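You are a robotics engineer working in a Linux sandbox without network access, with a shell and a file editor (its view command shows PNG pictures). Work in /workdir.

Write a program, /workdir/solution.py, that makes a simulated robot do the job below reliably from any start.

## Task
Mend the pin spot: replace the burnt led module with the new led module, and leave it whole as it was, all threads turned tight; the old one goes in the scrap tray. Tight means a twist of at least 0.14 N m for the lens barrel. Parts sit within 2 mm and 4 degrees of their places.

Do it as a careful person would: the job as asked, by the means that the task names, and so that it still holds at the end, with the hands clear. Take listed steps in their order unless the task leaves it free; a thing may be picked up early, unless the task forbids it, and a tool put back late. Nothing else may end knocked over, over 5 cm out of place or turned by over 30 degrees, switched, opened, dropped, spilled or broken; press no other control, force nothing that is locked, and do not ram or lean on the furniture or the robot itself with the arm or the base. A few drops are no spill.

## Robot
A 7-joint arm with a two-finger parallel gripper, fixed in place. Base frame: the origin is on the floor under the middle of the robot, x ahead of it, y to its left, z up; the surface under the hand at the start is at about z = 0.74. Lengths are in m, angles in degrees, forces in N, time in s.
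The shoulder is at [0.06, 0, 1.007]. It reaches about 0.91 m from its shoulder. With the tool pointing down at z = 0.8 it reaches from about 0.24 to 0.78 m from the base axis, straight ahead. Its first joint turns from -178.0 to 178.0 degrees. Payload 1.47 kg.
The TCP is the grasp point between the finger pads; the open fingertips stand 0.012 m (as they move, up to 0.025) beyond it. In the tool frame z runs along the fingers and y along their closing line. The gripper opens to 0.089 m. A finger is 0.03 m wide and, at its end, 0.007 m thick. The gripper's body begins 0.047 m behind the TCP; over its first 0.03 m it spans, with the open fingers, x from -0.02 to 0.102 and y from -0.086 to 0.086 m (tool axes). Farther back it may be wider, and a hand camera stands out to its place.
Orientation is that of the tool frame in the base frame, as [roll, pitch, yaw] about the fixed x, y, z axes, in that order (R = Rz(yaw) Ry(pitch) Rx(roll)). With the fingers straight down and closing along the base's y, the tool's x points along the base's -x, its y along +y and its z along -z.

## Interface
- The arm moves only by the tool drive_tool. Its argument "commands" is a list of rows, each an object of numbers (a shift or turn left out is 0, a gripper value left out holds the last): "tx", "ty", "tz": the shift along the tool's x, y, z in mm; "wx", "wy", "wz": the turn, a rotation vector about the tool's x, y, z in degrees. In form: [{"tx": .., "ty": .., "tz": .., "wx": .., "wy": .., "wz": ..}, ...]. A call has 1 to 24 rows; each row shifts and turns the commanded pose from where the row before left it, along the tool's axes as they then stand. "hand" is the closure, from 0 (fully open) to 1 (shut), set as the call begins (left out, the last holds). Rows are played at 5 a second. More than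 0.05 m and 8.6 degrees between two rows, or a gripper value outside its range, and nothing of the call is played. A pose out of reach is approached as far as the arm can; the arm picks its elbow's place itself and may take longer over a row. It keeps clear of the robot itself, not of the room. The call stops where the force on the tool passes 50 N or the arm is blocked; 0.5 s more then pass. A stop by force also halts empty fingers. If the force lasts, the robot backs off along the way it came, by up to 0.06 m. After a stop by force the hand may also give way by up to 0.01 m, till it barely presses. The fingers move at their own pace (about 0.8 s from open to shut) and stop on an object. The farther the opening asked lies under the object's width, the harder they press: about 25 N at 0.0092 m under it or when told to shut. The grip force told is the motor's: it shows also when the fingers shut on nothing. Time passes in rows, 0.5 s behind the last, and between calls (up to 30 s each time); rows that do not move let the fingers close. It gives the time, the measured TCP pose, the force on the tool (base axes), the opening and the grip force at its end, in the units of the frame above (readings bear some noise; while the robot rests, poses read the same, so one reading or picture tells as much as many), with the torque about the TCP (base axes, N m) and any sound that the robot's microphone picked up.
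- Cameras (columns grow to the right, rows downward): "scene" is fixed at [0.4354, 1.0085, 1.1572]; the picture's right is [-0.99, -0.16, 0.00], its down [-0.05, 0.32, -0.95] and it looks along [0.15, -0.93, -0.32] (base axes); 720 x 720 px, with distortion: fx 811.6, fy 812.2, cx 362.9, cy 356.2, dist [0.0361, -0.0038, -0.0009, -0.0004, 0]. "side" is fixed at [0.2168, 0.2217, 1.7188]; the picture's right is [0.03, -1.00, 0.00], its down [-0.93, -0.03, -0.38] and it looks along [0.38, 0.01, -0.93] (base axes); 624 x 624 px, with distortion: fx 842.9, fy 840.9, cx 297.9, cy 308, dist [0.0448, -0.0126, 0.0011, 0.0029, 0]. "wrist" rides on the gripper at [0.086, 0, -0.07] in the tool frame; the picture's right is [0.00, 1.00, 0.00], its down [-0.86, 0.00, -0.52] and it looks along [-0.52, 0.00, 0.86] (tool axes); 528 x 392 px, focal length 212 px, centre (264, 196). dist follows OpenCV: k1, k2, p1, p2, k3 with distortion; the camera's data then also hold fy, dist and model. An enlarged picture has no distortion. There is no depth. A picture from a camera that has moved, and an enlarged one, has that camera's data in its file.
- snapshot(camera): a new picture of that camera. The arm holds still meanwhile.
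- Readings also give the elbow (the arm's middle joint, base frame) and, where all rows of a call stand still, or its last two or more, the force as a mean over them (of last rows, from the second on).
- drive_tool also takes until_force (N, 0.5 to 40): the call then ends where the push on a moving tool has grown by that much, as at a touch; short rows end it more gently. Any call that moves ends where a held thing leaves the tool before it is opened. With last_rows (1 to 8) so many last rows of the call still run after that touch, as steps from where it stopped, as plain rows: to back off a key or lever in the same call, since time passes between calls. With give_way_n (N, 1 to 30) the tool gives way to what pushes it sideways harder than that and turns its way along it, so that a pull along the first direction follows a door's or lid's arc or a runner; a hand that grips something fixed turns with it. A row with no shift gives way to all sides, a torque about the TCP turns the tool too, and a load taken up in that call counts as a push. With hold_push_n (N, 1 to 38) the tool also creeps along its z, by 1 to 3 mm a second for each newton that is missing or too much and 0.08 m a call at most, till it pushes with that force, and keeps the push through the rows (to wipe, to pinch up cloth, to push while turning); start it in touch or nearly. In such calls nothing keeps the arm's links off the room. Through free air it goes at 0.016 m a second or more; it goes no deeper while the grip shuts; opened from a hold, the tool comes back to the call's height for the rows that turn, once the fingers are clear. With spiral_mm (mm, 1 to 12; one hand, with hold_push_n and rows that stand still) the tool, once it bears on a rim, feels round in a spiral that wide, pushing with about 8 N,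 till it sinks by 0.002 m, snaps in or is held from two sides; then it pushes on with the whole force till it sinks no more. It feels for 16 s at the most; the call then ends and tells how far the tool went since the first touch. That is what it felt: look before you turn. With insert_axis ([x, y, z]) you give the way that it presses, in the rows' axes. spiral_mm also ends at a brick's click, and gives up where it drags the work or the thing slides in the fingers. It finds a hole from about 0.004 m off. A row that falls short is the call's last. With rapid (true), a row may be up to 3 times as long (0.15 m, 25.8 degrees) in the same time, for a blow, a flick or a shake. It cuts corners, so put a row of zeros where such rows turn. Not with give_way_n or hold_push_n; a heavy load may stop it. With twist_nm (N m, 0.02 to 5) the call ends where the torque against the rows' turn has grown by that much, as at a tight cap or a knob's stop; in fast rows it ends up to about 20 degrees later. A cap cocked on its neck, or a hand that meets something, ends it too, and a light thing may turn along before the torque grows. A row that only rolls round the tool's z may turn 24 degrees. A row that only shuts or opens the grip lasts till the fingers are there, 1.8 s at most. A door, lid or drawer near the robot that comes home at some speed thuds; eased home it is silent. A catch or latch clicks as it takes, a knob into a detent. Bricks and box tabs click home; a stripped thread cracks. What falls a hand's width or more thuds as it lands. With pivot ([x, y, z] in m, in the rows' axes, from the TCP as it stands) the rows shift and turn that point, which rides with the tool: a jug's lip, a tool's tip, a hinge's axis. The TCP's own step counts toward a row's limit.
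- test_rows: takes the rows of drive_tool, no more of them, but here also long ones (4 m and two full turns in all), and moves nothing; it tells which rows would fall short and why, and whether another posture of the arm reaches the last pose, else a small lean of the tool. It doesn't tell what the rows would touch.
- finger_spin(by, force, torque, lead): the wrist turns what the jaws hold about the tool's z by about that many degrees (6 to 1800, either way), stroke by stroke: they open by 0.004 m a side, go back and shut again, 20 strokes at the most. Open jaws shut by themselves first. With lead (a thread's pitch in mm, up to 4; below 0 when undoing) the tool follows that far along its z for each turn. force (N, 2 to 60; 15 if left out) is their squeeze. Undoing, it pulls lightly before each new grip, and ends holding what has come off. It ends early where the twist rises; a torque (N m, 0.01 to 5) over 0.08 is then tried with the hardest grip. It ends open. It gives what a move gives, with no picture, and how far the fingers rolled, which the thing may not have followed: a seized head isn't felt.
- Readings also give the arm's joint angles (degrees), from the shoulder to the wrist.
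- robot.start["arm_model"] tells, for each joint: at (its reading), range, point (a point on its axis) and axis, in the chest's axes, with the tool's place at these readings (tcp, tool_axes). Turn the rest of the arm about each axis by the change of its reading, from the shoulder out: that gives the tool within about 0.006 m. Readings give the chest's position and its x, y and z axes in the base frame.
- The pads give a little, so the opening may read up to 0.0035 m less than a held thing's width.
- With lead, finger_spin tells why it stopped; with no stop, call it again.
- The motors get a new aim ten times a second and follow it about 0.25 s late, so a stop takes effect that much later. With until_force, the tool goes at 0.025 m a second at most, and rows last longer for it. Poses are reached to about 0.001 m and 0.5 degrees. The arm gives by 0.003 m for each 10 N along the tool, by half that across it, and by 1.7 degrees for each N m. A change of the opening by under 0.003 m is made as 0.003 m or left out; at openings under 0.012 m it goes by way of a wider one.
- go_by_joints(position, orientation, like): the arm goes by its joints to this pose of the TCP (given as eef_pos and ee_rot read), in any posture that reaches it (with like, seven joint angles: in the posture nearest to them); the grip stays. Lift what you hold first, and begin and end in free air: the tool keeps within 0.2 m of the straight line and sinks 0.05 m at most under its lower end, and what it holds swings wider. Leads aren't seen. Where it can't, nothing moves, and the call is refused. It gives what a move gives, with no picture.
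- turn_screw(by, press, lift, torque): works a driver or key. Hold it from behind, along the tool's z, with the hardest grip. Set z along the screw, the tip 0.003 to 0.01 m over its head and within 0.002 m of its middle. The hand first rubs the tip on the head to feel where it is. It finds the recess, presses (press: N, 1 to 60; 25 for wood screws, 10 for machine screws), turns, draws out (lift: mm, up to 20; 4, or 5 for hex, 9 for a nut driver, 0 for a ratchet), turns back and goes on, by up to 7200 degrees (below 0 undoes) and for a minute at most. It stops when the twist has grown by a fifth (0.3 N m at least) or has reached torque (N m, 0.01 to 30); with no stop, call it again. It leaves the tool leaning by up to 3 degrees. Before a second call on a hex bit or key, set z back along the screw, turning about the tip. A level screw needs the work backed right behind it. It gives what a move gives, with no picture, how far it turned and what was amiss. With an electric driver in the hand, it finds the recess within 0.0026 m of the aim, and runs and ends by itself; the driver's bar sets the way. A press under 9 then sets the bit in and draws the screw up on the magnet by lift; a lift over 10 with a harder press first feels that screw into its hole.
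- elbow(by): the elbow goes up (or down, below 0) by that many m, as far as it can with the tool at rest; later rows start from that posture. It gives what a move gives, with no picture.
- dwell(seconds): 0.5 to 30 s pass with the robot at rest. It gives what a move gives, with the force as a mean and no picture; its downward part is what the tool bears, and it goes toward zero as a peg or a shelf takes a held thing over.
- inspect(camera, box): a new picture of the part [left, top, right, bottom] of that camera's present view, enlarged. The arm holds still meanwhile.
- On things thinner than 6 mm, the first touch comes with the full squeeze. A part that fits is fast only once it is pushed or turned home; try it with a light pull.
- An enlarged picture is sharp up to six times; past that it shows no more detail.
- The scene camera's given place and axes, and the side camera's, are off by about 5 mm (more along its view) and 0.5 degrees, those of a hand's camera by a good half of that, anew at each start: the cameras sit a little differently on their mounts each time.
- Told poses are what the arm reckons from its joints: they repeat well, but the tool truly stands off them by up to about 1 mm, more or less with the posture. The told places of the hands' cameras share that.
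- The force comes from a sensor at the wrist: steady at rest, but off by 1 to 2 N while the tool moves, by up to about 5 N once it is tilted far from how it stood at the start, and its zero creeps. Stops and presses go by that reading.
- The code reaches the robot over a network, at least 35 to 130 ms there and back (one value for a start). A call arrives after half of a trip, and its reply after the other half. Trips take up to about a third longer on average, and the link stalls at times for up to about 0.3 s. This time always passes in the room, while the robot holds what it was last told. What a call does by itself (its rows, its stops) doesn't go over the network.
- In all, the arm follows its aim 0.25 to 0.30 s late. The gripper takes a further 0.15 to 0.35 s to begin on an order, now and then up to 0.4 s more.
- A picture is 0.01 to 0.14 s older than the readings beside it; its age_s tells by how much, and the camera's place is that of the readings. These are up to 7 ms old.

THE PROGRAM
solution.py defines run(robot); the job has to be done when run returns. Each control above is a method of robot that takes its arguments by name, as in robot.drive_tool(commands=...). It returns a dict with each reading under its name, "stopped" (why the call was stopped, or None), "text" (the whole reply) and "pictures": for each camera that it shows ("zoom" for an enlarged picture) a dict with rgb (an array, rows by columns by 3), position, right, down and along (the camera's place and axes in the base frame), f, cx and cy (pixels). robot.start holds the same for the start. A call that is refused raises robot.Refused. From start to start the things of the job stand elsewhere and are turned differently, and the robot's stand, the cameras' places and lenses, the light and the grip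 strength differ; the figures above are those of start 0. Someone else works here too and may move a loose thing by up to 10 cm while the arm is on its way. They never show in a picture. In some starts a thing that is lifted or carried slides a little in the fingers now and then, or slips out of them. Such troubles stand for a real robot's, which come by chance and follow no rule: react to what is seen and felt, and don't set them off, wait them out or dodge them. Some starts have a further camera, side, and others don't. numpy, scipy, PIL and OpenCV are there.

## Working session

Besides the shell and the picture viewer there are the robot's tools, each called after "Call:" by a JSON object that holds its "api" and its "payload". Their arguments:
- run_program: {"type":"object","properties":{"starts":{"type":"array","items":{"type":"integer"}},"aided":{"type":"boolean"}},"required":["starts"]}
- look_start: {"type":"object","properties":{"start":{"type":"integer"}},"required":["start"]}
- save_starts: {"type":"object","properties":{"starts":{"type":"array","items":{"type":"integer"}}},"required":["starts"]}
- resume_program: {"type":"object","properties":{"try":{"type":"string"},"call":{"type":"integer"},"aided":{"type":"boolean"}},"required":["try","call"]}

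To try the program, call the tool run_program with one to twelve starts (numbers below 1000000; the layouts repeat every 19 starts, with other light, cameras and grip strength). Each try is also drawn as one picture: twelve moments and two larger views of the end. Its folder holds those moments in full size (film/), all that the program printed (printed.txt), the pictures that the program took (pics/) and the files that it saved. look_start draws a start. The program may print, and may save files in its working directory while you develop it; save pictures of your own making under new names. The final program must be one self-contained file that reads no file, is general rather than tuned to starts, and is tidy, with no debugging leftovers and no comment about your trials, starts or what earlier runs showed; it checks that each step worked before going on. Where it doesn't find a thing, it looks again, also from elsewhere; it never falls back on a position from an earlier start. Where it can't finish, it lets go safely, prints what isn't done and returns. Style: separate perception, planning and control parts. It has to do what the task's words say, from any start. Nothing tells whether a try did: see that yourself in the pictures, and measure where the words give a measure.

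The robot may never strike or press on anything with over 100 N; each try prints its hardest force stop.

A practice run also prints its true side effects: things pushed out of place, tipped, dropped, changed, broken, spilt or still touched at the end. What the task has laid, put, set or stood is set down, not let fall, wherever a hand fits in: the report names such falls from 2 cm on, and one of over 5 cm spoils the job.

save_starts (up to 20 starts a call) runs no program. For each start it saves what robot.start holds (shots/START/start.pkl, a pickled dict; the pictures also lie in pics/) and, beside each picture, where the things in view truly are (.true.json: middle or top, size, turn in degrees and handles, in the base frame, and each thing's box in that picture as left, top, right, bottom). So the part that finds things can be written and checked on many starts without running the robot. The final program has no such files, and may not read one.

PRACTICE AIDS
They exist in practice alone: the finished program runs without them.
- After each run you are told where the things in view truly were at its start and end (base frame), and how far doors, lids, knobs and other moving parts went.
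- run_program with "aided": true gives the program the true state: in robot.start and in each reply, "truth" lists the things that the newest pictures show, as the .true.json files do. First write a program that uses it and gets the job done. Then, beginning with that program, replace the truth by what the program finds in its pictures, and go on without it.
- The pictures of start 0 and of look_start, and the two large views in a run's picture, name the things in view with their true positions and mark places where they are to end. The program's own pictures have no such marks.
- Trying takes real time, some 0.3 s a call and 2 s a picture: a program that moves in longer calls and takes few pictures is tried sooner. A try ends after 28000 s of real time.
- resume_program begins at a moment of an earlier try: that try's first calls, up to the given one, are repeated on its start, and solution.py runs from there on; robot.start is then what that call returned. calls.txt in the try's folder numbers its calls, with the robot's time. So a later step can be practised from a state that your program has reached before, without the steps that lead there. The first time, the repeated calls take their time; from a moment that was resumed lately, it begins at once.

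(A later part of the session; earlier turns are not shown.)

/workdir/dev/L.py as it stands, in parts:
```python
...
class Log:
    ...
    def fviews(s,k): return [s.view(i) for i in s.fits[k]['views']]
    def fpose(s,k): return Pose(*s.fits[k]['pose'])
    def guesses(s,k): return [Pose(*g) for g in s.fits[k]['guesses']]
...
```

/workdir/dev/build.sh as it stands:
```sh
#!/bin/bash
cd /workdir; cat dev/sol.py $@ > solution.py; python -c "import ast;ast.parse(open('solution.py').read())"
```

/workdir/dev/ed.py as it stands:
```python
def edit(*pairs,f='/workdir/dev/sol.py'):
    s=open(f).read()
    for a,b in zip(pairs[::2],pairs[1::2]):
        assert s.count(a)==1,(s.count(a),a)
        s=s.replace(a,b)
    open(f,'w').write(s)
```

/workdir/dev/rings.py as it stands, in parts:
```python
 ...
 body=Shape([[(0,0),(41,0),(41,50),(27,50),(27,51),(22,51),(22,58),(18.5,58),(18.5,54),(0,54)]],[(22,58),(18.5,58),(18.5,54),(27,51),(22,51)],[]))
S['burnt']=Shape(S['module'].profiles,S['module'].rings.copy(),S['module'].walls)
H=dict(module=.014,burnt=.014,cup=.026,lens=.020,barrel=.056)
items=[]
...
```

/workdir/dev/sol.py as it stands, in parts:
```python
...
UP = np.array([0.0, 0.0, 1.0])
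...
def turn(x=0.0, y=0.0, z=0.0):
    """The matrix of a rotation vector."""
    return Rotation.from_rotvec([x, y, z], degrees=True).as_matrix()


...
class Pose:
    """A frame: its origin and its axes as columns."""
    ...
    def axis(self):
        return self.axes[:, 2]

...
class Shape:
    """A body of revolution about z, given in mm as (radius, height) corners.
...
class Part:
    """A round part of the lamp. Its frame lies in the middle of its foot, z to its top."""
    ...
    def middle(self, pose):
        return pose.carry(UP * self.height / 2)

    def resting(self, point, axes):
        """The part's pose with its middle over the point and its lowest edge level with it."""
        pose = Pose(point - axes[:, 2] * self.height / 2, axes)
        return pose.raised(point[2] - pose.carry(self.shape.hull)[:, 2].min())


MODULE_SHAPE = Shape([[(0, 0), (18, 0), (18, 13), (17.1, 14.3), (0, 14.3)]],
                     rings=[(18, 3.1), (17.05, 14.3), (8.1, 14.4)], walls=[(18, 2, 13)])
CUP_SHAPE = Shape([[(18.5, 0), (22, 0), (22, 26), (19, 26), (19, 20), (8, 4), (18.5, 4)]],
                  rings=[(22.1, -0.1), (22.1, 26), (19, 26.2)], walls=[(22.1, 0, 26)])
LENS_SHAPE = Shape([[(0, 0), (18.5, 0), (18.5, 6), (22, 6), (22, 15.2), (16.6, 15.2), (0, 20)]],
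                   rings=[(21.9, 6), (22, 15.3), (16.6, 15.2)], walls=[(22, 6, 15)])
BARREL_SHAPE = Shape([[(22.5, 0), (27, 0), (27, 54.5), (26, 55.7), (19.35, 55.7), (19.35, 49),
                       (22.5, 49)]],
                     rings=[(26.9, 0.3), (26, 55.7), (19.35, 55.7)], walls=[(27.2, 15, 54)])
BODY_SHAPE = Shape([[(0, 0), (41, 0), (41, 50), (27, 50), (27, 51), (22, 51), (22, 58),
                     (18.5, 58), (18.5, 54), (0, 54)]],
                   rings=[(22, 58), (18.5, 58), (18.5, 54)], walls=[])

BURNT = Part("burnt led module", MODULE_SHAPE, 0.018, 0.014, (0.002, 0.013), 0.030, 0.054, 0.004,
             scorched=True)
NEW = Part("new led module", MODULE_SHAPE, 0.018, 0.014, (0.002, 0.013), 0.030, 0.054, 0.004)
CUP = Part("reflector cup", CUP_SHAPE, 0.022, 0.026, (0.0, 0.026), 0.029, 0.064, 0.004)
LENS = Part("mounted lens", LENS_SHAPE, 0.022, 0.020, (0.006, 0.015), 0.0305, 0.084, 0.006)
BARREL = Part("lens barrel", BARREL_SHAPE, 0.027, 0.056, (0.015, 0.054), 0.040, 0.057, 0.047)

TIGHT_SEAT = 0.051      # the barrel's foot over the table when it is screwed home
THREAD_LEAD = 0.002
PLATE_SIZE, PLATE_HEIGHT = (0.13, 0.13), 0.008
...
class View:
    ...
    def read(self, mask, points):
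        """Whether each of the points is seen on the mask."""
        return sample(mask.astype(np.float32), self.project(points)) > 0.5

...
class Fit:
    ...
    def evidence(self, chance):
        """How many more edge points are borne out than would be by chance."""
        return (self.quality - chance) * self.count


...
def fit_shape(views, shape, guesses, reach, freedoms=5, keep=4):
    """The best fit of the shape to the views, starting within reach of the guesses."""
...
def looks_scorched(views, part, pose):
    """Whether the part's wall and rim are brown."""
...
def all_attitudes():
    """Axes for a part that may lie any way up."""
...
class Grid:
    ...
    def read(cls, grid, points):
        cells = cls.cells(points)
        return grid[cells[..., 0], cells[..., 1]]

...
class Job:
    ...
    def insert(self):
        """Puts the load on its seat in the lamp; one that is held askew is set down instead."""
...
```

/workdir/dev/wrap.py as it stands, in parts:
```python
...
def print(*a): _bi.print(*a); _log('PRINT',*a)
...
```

View /workdir/v/b.png

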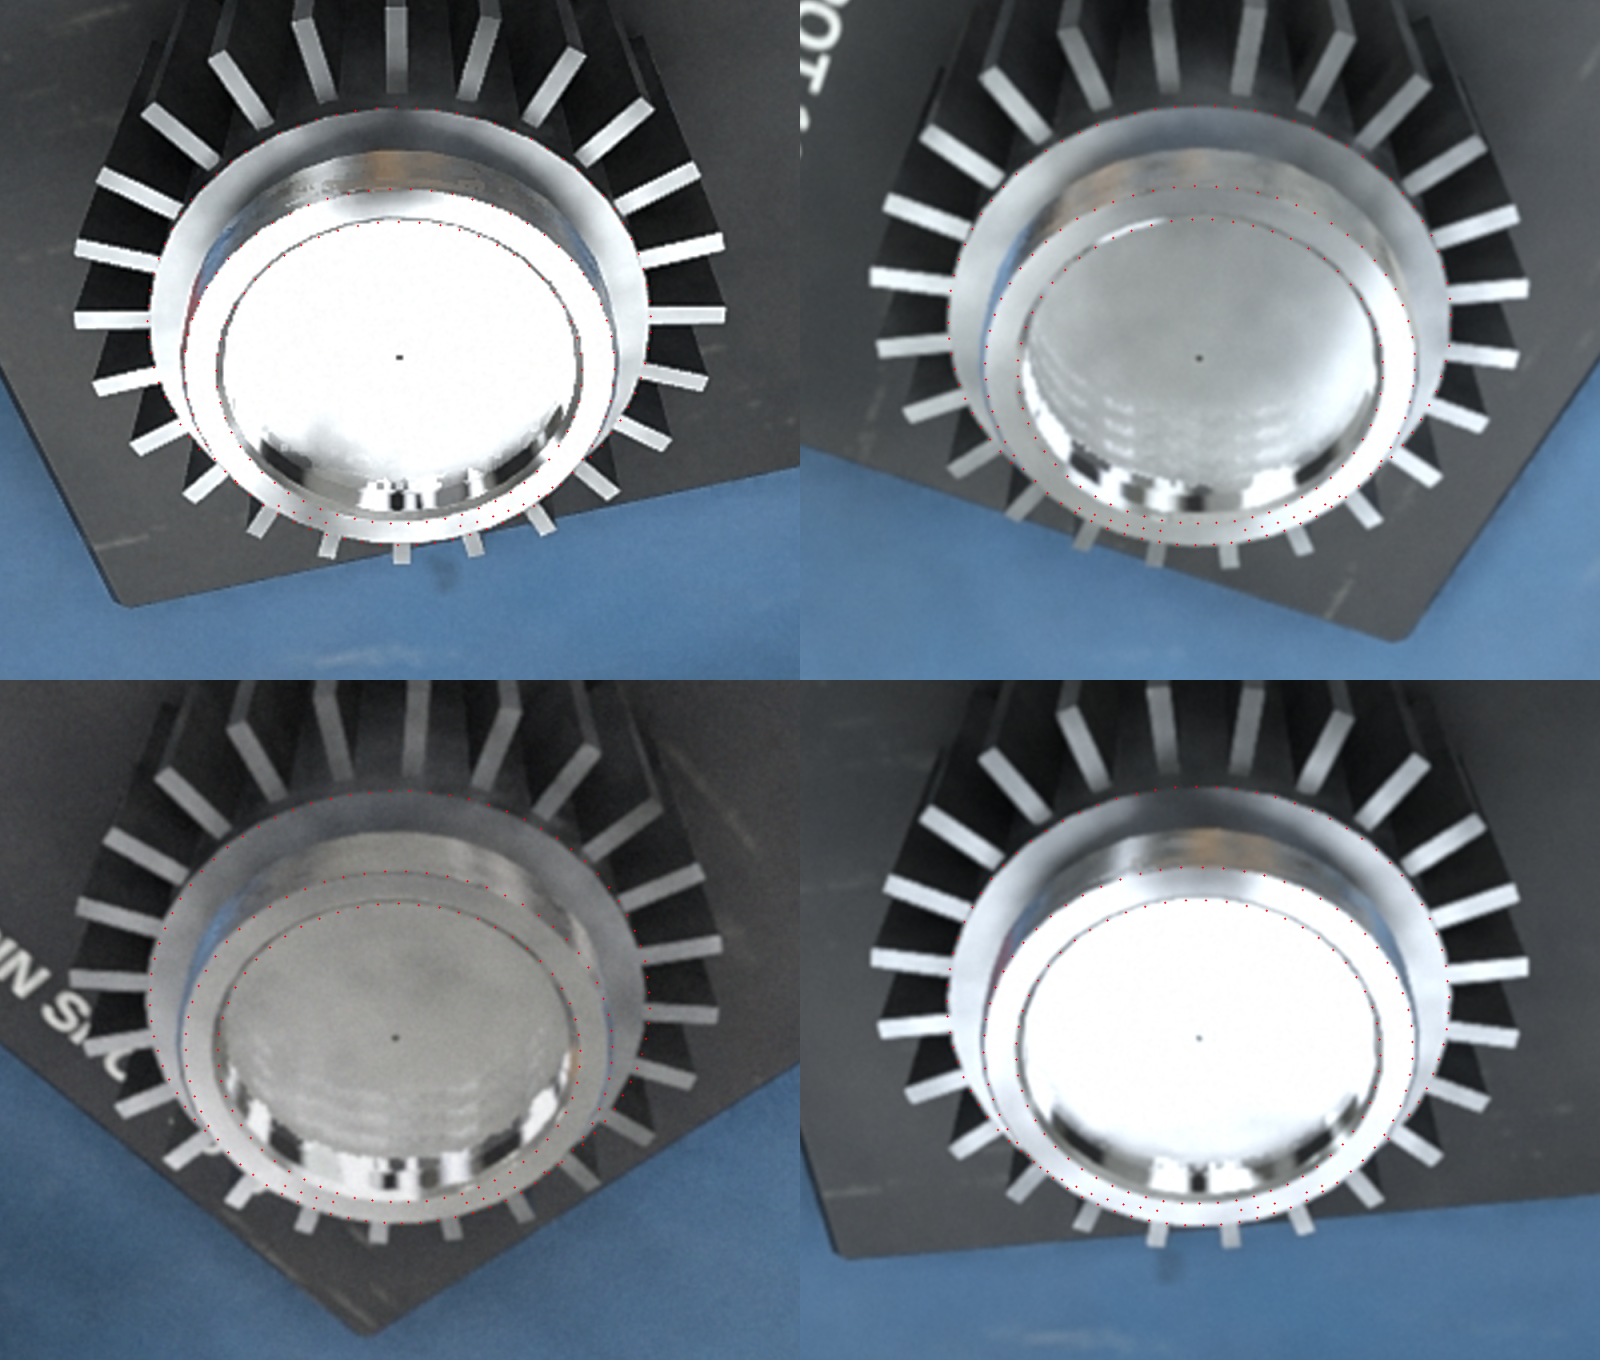

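```bash
cd /workdir/dev; python - <<'EOF'
s=open('sol.py').read()
a=s.index('MODULE_SHAPE = Shape('); b=s.index('BURNT = Part(')
s=s[:a]+'''MODULE_SHAPE = Shape(
    [[(0, 0), (17, 0), (18, 1), (18, 13), (17, 14), (0, 14)]],
    rings=[(17, 0), (18, 0.9), (18, 2.8), (18, 13.1), (17.05, 14.1), (8, 14.3)],
    walls=[(18, 1, 13)])
CUP_SHAPE = Shape(
    [[(18.5, 0), (22, 0), (22, 26), (18.9, 26), (18.7, 19.1), (8.7, 4), (18.5, 4)]],
    rings=[(22.05, -0.2), (18.5, 0), (18.4, 3.9), (8.7, 4), (18.7, 19.1), (18.9, 26.2), (22.1, 26)],
    walls=[(22.1, 0, 26)])
LENS_SHAPE = Shape(
    [[(0, 8), (16.5, 8), (16.5, 0), (17.8, 0), (17.8, 6), (22, 6), (22, 15.2), (16.6, 15.2), (0, 20)]],
    rings=[(16.5, 0), (17.8, 0), (16.5, 7.9), (17.8, 6), (21.9, 6.1), (22, 15.2), (16.6, 15.1)],
    walls=[(17.8, 0, 6), (22, 6, 15)])
BARREL_SHAPE = Shape(
    [[(24, 0), (27, 0), (27, 54.5), (26, 55.7), (19.3, 55.7), (19.3, 49), (24, 49)]],
    rings=[(24, 0), (26.9, 0.5), (26.9, 54.7), (26, 55.7), (19.3, 55.7)],
    walls=[(27.15, 2, 54)])
BODY_SHAPE = Shape(
    [[(0, 0), (27, 0), (27, 50.2), (22, 50.2), (22, 58), (18.7, 58), (18.7, 54), (0, 54)]],
    rings=[(27.1, 50.3), (22.1, 50.3), (22.2, 58.2), (18.7, 58.2)],
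    walls=[])

'''+s[b:]
open('sol.py','w').write(s)
s=open('rings.py').read()
a=s.index('S=dict('); b=s.index("S['burnt']=")
s=s[:a]+"S=dict(module=MODULE_SHAPE,cup=CUP_SHAPE,lens=LENS_SHAPE,barrel=BARREL_SHAPE,body=BODY_SHAPE)\n"+s[b:]
open('rings.py','w').write(s)
EOF
python rings.py | head -6
cat > ident.py <<'EOF'
from rings import *
import time
P=dict(module=NEW,burnt=BURNT,cup=CUP,lens=LENS,barrel=BARREL)
rng=np.random.default_rng(0)
for name,views,pose,fr,run,k in items:
    if name=='body' or len(views)<2: continue
    vs=[views[0],views[2]] if len(views)>2 else views
    point=P[name].middle(pose)*[1,1,0]+np.r_[rng.uniform(-.015,.015,2),.74]
    o=[]
    for n,part in P.items():
        if n=='burnt' and name!='burnt' or n=='module' and name=='burnt': continue
        t=time.time()
        f=fit_shape(vs,part.shape,[part.resting(point,a) for a in all_attitudes()],0.04,keep=10)
        if n==name:
            g=fit_shape(vs,part.shape,[pose@Pose(part.height*UP,turn(y=180))],0.01)
            me='q%.2f ev%3.0f (flip %3.0f) dpos %.1f dang %.1f %s %.1fs'%(f.quality,f.evidence(.45),g.evidence(.45),1000*np.linalg.norm(f.pose.point-pose.point),np.degrees(np.arccos(min(1,f.pose.axis@pose.axis))),looks_scorched(vs,part,f.pose),time.time()-t)
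        else: o.append('%s %.2f/%.0f'%(n,f.quality,f.evidence(.45)))
    print(run[-6:],k,name,'tilt %.0f'%pose.tilt,me,'|',' '.join(o),flush=True)
EOF
python ident.py
```

```text
module (16.87, -0.03) n1503 m0.86 | (17.93, 0.85) n1644 m0.73 | (17.97, 2.82) n1453 m0.95 | (18.08, 13.30) n2056 m0.61 | (17.04, 14.09) n2035 m0.84 | (7.90, 14.30) n731 m0.95
cup (22.05, -0.38) n812 m0.93 | (18.39, 0.85) n197 m0.69 | (18.36, 3.80) n157 m0.79 | (8.78, 4.02) n372 m0.58 | (18.45, 19.43) n494 m0.56 | (18.88, 26.24) n884 m0.73 | (22.08, 25.97) n1132 m0.97
lens (16.43, 0.04) n530 m0.79 | (16.43, 0.05) n539 m0.79 | (17.14, 8.07) n96 m0.95 | (17.82, 6.11) n227 m0.82 | (21.89, 6.08) n1224 m0.85 | (21.98, 15.15) n1863 m0.92 | (16.58, 15.00) n1013 m0.92
barrel (24.02, 0.04) n1467 m0.53 | (26.86, 0.58) n1720 m0.81 | (26.91, 54.73) n2196 m0.82 | (25.94, 55.71) n1992 m0.87 | (19.26, 55.71) n1504 m0.85
body (27.11, 50.33) n956 m0.59 | (22.20,49.13) hidden | (22.21, 58.26) n828 m0.81 | (18.88, 58.62) n708 m0.69
burnt (17.04, -0.13) n637 m0.82 | (17.88, 0.85) n936 m0.77 | (17.92, 2.78) n695 m0.50 | (17.99, 12.90) n1098 m0.81 | (17.03, 14.02) n905 m0.80 | (8.09, 14.27) n396 m0.93
start2 21 barrel tilt 90 q0.74 ev137 (flip  40) dpos 0.3 dang 0.3 False 2.4s | module 0.29/-42 cup 0.27/-58 lens 0.26/-55
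start2 25 module tilt 90 q0.84 ev114 (flip  61) dpos 0.2 dang 0.2 False 2.0s | cup 0.24/-82 lens 0.30/-54 barrel 0.07/-125
start2 27 module tilt 90 q0.84 ev116 (flip  62) dpos 0.3 dang 0.3 False 1.7s | cup 0.20/-91 lens 0.27/-57 barrel 0.07/-87
start2 29 module tilt 90 q0.85 ev115 (flip  55) dpos 0.3 dang 0.5 False 1.8s | cup 0.21/-85 lens 0.25/-63 barrel 0.09/-116
start2 31 module tilt 90 q0.85 ev119 (flip  59) dpos 0.3 dang 0.1 False 1.9s | cup 0.20/-94 lens 0.26/-57 barrel 0.06/-136
start2 34 lens tilt 90 q0.82 ev129 (flip   4) dpos 0.2 dang 0.1 False 2.4s | module 0.35/-29 cup 0.25/-78 barrel 0.13/-134
start2 36 lens tilt 90 q0.82 ev125 (flip  -1) dpos 0.1 dang 0.1 False 2.3s | module 0.41/-13 cup 0.33/-45 barrel 0.08/-118
start2 38 lens tilt 90 q0.83 ev132 (flip   6) dpos 0.1 dang 0.1 False 2.3s | module 0.34/-33 cup 0.36/-35 barrel 0.10/-118
start2 40 lens tilt 90 q0.81 ev124 (flip   6) dpos 0.1 dang 0.2 False 2.2s | module 0.34/-31 cup 0.29/-62 barrel 0.09/-129
start6 21 barrel tilt 90 q0.70 ev120 (flip  18) dpos 0.4 dang 0.1 False 2.6s | module 0.26/-52 cup 0.28/-53 lens 0.30/-46
start6 25 module tilt 90 q0.80 ev105 (flip  49) dpos 0.4 dang 0.1 False 2.0s | cup 0.20/-91 lens 0.26/-66 barrel 0.08/-131
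start6 27 module tilt 90 q0.81 ev102 (flip  52) dpos 0.2 dang 0.3 False 1.9s | cup 0.22/-88 lens 0.24/-66 barrel 0.14/-120
start6 29 module tilt 90 q0.82 ev107 (flip  55) dpos 0.2 dang 0.3 False 1.9s | cup 0.20/-89 lens 0.28/-52 barrel 0.06/-144
start6 31 module tilt 89 q0.81 ev105 (flip  55) dpos 0.2 dang 0.5 False 1.8s | cup 0.24/-84 lens 0.27/-55 barrel 0.09/-138
start3 22 module tilt 90 q0.85 ev117 (flip  55) dpos 0.4 dang 0.9 False 1.8s | cup 0.17/-104 lens 0.26/-60 barrel 0.09/-115
start3 24 module tilt 180 q0.90 ev122 (flip  78) dpos 0.3 dang 0.2 False 1.9s | cup 0.20/-82 lens 0.32/-41 barrel 0.11/-122
start3 27 lens tilt 90 q0.75 ev106 (flip   2) dpos 0.1 dang 0.1 False 2.2s | module 0.32/-36 cup 0.33/-44 barrel 0.14/-130
start3 29 lens tilt 180 q0.74 ev136 (flip  58) dpos 0.1 dang 0.4 False 2.2s | module 0.58/34 cup 0.28/-78 barrel 0.13/-102
start3 32 burnt tilt 90 q0.80 ev102 (flip  64) dpos 0.3 dang 0.4 True 1.9s | cup 0.14/-92 lens 0.23/-75 barrel 0.07/-103
start3 34 burnt tilt 180 q0.77 ev 86 (flip  65) dpos 0.5 dang 0.4 True 2.0s | cup 0.16/-97 lens 0.27/-55 barrel 0.11/-99
start3 37 barrel tilt 90 q0.73 ev135 (flip  37) dpos 0.1 dang 0.1 False 2.5s | module 0.00/-0 cup 0.28/-64 lens 0.00/-0
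start3 39 barrel tilt 180 q0.76 ev151 (flip  17) dpos 0.3 dang 0.1 False 2.5s | module 0.17/-41 cup 0.22/-91 lens 0.28/-32
start6 21 cup tilt 90 q0.80 ev134 (flip  75) dpos 0.1 dang 0.2 False 2.2s | module 0.28/-48 lens 0.27/-67 barrel 0.16/-124
start6 23 cup tilt 180 q0.80 ev165 (flip 146) dpos 0.4 dang 0.1 False 2.2s | module 0.39/-19 lens 0.40/-14 barrel 0.19/-108
start6 26 module tilt 90 q0.87 ev126 (flip  63) dpos 0.2 dang 0.0 False 1.9s | cup 0.18/-99 lens 0.23/-64 barrel 0.18/-77
start6 28 module tilt 90 q0.83 ev114 (flip  66) dpos 0.4 dang 0.3 False 1.7s | cup 0.19/-95 lens 0.29/-57 barrel 0.18/-60
start6 30 module tilt 90 q0.84 ev114 (flip  56) dpos 0.3 dang 0.1 False 1.9s | cup 0.21/-91 lens 0.28/-48 barrel 0.08/-116
start6 33 lens tilt 0 q0.87 ev126 (flip  23) dpos 0.5 dang 0.3 False 2.0s | module 0.44/-1 cup 0.30/-68 barrel 0.15/-135
start6 36 burnt tilt 90 q0.80 ev106 (flip  59) dpos 0.6 dang 0.6 True 1.9s | cup 0.20/-89 lens 0.25/-68 barrel 0.10/-131
start6 38 burnt tilt 180 q0.84 ev103 (flip  86) dpos 0.2 dang 0.1 True 1.6s | cup 0.18/-92 lens 0.33/-36 barrel 0.11/-119
start6 41 barrel tilt 90 q0.76 ev143 (flip  36) dpos 0.1 dang 0.2 False 2.3s | module 0.27/-49 cup 0.24/-63 lens 0.24/-58
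start6 43 barrel tilt 180 q0.77 ev158 (flip  35) dpos 0.4 dang 0.1 False 2.4s | module 0.25/-52 cup 0.22/-99 lens 0.26/-56
```

```bash
cd /workdir/dev; cat > /tmp/e.py <<'EOF'
import sys; sys.path.insert(0,'/workdir/dev')
from ed import edit
edit('(22.05, -0.2), (18.5, 0), (18.4, 3.9), (8.7, 4), (18.7, 19.1)','(22.05, -0.2), (18.4, 0.8), (18.4, 3.8), (8.8, 4), (18.6, 19.3)',
'[[(0, 8), (16.5, 8),','[[(0, 9), (16.5, 9),','rings=[(16.5, 0), (17.8, 0), (16.5, 7.9), (17.8, 6),','rings=[(16.4, 0), (16.4, 7), (17.8, 6),',
'(27.1, 50.3), (22.1, 50.3), (22.2, 58.2), (18.7, 58.2)','(27.1, 50.3), (22.2, 58.2), (18.8, 58.4)',
'if fit.quality > 0.55 and looks','if fit.quality > 0.6 and looks')
EOF
python /tmp/e.py; python rings.py | head -6;  cat > flipcheck.py <<'EOF'
from L import *
P={'MODULE_SHAPE':NEW,'CUP_SHAPE':CUP,'LENS_SHAPE':LENS,'BARREL_SHAPE':BARREL}
res={}
for run in sys.argv[1:]:
    l=Log(run)
    for k,f in enumerate(l.fits):
        if f['tag'].startswith('check') and f['q']>.6 and l.fpose(k).tilt<10:
            part=P[f['shape']]; vs=l.fviews(k); G=l.guesses(k)
            a=fit_shape(vs,part.shape,G[:3],f['reach']); b=fit_shape(vs,part.shape,G[3:],f['reach'])
            res.setdefault(f['shape'],[]).append('%.2f:%d/%d'%(a.quality,a.evidence(.45),b.evidence(.45)))
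for k,v in res.items(): print(k,' '.join(v))
EOF
python flipcheck.py 012_start2 012_start6 013_start3 013_start6
```

```text
module (16.87, -0.03) n1503 m0.86 | (17.93, 0.85) n1644 m0.73 | (17.97, 2.82) n1453 m0.95 | (18.08, 13.30) n2056 m0.61 | (17.04, 14.09) n2035 m0.84 | (7.90, 14.30) n731 m0.95
cup (22.05, -0.38) n813 m0.93 | (18.38, 0.84) n196 m0.70 | (18.37, 3.81) n156 m0.78 | (8.78, 4.00) n372 m0.58 | (18.31, 19.63) n485 m0.59 | (18.88, 26.23) n884 m0.73 | (22.08, 25.97) n1131 m0.97
lens (16.43, 0.04) n530 m0.79 | (17.15, 8.08) n94 m0.95 | (17.82, 6.12) n227 m0.82 | (21.89, 6.09) n1223 m0.86 | (21.98, 15.16) n1863 m0.92 | (16.58, 15.01) n1013 m0.92
barrel (24.02, 0.04) n1467 m0.53 | (26.86, 0.58) n1720 m0.81 | (26.91, 54.73) n2196 m0.82 | (25.94, 55.71) n1992 m0.87 | (19.26, 55.71) n1504 m0.85
body (27.11, 50.34) n956 m0.58 | (22.21, 58.28) n828 m0.81 | (18.94, 58.56) n708 m0.70
burnt (17.04, -0.13) n637 m0.82 | (17.88, 0.85) n936 m0.77 | (17.92, 2.78) n695 m0.50 | (17.99, 12.90) n1098 m0.81 | (17.03, 14.02) n905 m0.80 | (8.09, 14.27) n396 m0.93
MODULE_SHAPE 0.92:77/42 0.76:49/31 0.91:75/49 0.94:82/45 0.92:75/52 0.88:72/40 0.73:46/30 0.91:77/49 0.91:78/40 0.91:74/46 0.90:72/27 0.71:41/19 0.87:68/46 0.90:72/36 0.87:68/41 0.89:76/36 0.72:42/26 0.91:76/45 0.93:75/38 0.89:73/49
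BARREL_SHAPE 0.81:112/10 0.83:116/20 0.85:125/26 0.87:131/27 0.79:105/13 0.83:115/22 0.86:125/23 0.83:117/20 0.77:101/4 0.79:103/16 0.81:110/22 0.81:112/12 0.78:100/0 0.81:112/19 0.87:127/7 0.85:121/18
LENS_SHAPE 0.95:75/27 0.93:73/8 0.93:72/-2 0.96:78/23 0.94:73/0 0.94:74/0 0.92:71/19 0.86:62/-16 0.89:66/1 0.93:73/26 0.94:74/0
CUP_SHAPE 0.82:82/54 0.88:95/67 0.89:99/64 0.78:73/57 0.86:91/63 0.78:73/59 0.78:73/45 0.84:87/61 0.85:89/57 0.76:70/51 0.87:93/62 0.86:90/62
```

```bash
cd /workdir; dev/build.sh dev/wrap.py
```

```text
(no output)
```

Call:
{"api": "run_program", "payload": {"starts": [6,1,0,12], "aided": true}}

```text
start 6: the program ran to its end; ended at 437 s after 269 calls; force stops 0; side effects: none; picture: runs/014_start6/film.png
truly, at the start (base frame, m): new led module middle [0.533, 0.09, 0.747], turned -78.0 degrees; reflector cup middle [0.64, 0.25, 0.817], turned -90.0 degrees; mounted lens middle [0.64, 0.25, 0.834], turned -90.0 degrees; lens barrel middle [0.64, 0.25, 0.819], turned -90.0 degrees; burnt led module middle [0.64, 0.25, 0.801], turned -90.0 degrees; scrap top [0.632, -0.018, 0.744], turned -92.0 degrees; pin spot body middle [0.64, 0.25, 0.769], turned -90.0 degrees; scrap tray middle [0.632, -0.018, 0.752], turned -92.0 degrees
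truly, at the end (base frame, m): new led module middle [0.64, 0.251, 0.801], turned -76.0 degrees; reflector cup middle [0.641, 0.251, 0.817], turned -91.0 degrees; mounted lens middle [0.641, 0.252, 0.834], turned -90.0 degrees; lens barrel middle [0.64, 0.25, 0.819], turned -92.0 degrees; burnt led module middle [0.629, -0.019, 0.751], turned -75.0 degrees; scrap top [0.632, -0.018, 0.744], turned -92.0 degrees; scrap tray middle [0.632, -0.018, 0.752], turned -92.0 degrees
The pin spot is mended and the burnt led module is in the scrap tray.

start 1: the program ran to its end; ended at 428 s after 267 calls; force stops 0; side effects: none; picture: runs/014_start1/film.png
truly, at the start (base frame, m): new led module middle [0.583, -0.032, 0.747], turned 159.0 degrees; reflector cup middle [0.64, 0.15, 0.817], turned -90.0 degrees; mounted lens middle [0.64, 0.15, 0.834], turned -90.0 degrees; lens barrel middle [0.64, 0.15, 0.819], turned -90.0 degrees; burnt led module middle [0.64, 0.15, 0.801], turned -90.0 degrees; scrap top [0.709, -0.035, 0.744], turned -96.0 degrees; pin spot body middle [0.64, 0.15, 0.769], turned -90.0 degrees
truly, at the end (base frame, m): new led module middle [0.641, 0.151, 0.801], turned 157.0 degrees; reflector cup middle [0.641, 0.151, 0.817], turned -90.0 degrees; mounted lens middle [0.641, 0.152, 0.834], turned -91.0 degrees; lens barrel middle [0.64, 0.151, 0.819], turned -92.0 degrees; burnt led module middle [0.709, -0.039, 0.751], turned -78.0 degrees; scrap top [0.709, -0.035, 0.744], turned -96.0 degrees; pin spot body middle [0.64, 0.151, 0.769], turned -91.0 degrees; scrap tray middle [0.709, -0.035, 0.752], turned -96.0 degrees
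The pin spot is mended and the burnt led module is in the scrap tray.

start 0: the program ran to its end; ended at 456 s after 272 calls; force stops 0; side effects: none; picture: runs/014_start0/film.png
truly, at the start (base frame, m): new led module middle [0.529, 0.096, 0.747], turned -49.0 degrees; reflector cup middle [0.59, 0.3, 0.817], turned -90.0 degrees; mounted lens middle [0.59, 0.3, 0.834], turned -90.0 degrees; lens barrel middle [0.59, 0.3, 0.819], turned -90.0 degrees; burnt led module middle [0.59, 0.3, 0.801], turned -90.0 degrees; scrap top [0.658, 0.006, 0.744], turned -106.0 degrees; scrap tray middle [0.658, 0.006, 0.752], turned -106.0 degrees
truly, at the end (base frame, m): new led module middle [0.59, 0.301, 0.801], turned -41.0 degrees; reflector cup middle [0.59, 0.301, 0.817], turned -89.0 degrees; mounted lens middle [0.59, 0.301, 0.834], turned -88.0 degrees; lens barrel middle [0.59, 0.3, 0.819], turned 22.0 degrees; burnt led module middle [0.659, 0.001, 0.751], turned -90.0 degrees; scrap top [0.658, 0.006, 0.744], turned -106.0 degrees; scrap tray middle [0.658, 0.006, 0.752], turned -106.0 degrees
The pin spot is mended and the burnt led module is in the scrap tray.

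start 12: the program ran to its end; ended at 473 s after 284 calls; force stops 0; side effects: none; picture: runs/014_start12/film.png
truly, at the start (base frame, m): new led module middle [0.75, -0.061, 0.747], turned 1.0 degrees; reflector cup middle [0.69, 0.1, 0.817], turned -90.0 degrees; mounted lens middle [0.69, 0.1, 0.834], turned -90.0 degrees; lens barrel middle [0.69, 0.1, 0.819], turned -90.0 degrees; burnt led module middle [0.69, 0.1, 0.801], turned -90.0 degrees; scrap top [0.605, -0.035, 0.744], turned -8.0 degrees; scrap tray middle [0.605, -0.035, 0.752], turned -8.0 degrees; pin spot body middle [0.69, 0.1, 0.769], turned -90.0 degrees
truly, at the end (base frame, m): new led module middle [0.691, 0.101, 0.801], turned 5.0 degrees; reflector cup middle [0.691, 0.101, 0.817], turned -86.0 degrees; mounted lens middle [0.691, 0.101, 0.834], turned -85.0 degrees; lens barrel middle [0.69, 0.101, 0.819], turned 43.0 degrees; burnt led module middle [0.605, -0.04, 0.751], turned -104.0 degrees; scrap top [0.605, -0.035, 0.744], turned -8.0 degrees; scrap tray middle [0.605, -0.035, 0.752], turned -8.0 degrees; pin spot body middle [0.69, 0.101, 0.769], turned -90.0 degrees
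Trying again: the fingers did not close on the mounted lens.
The pin spot is mended and the burnt led module is in the scrap tray.
```

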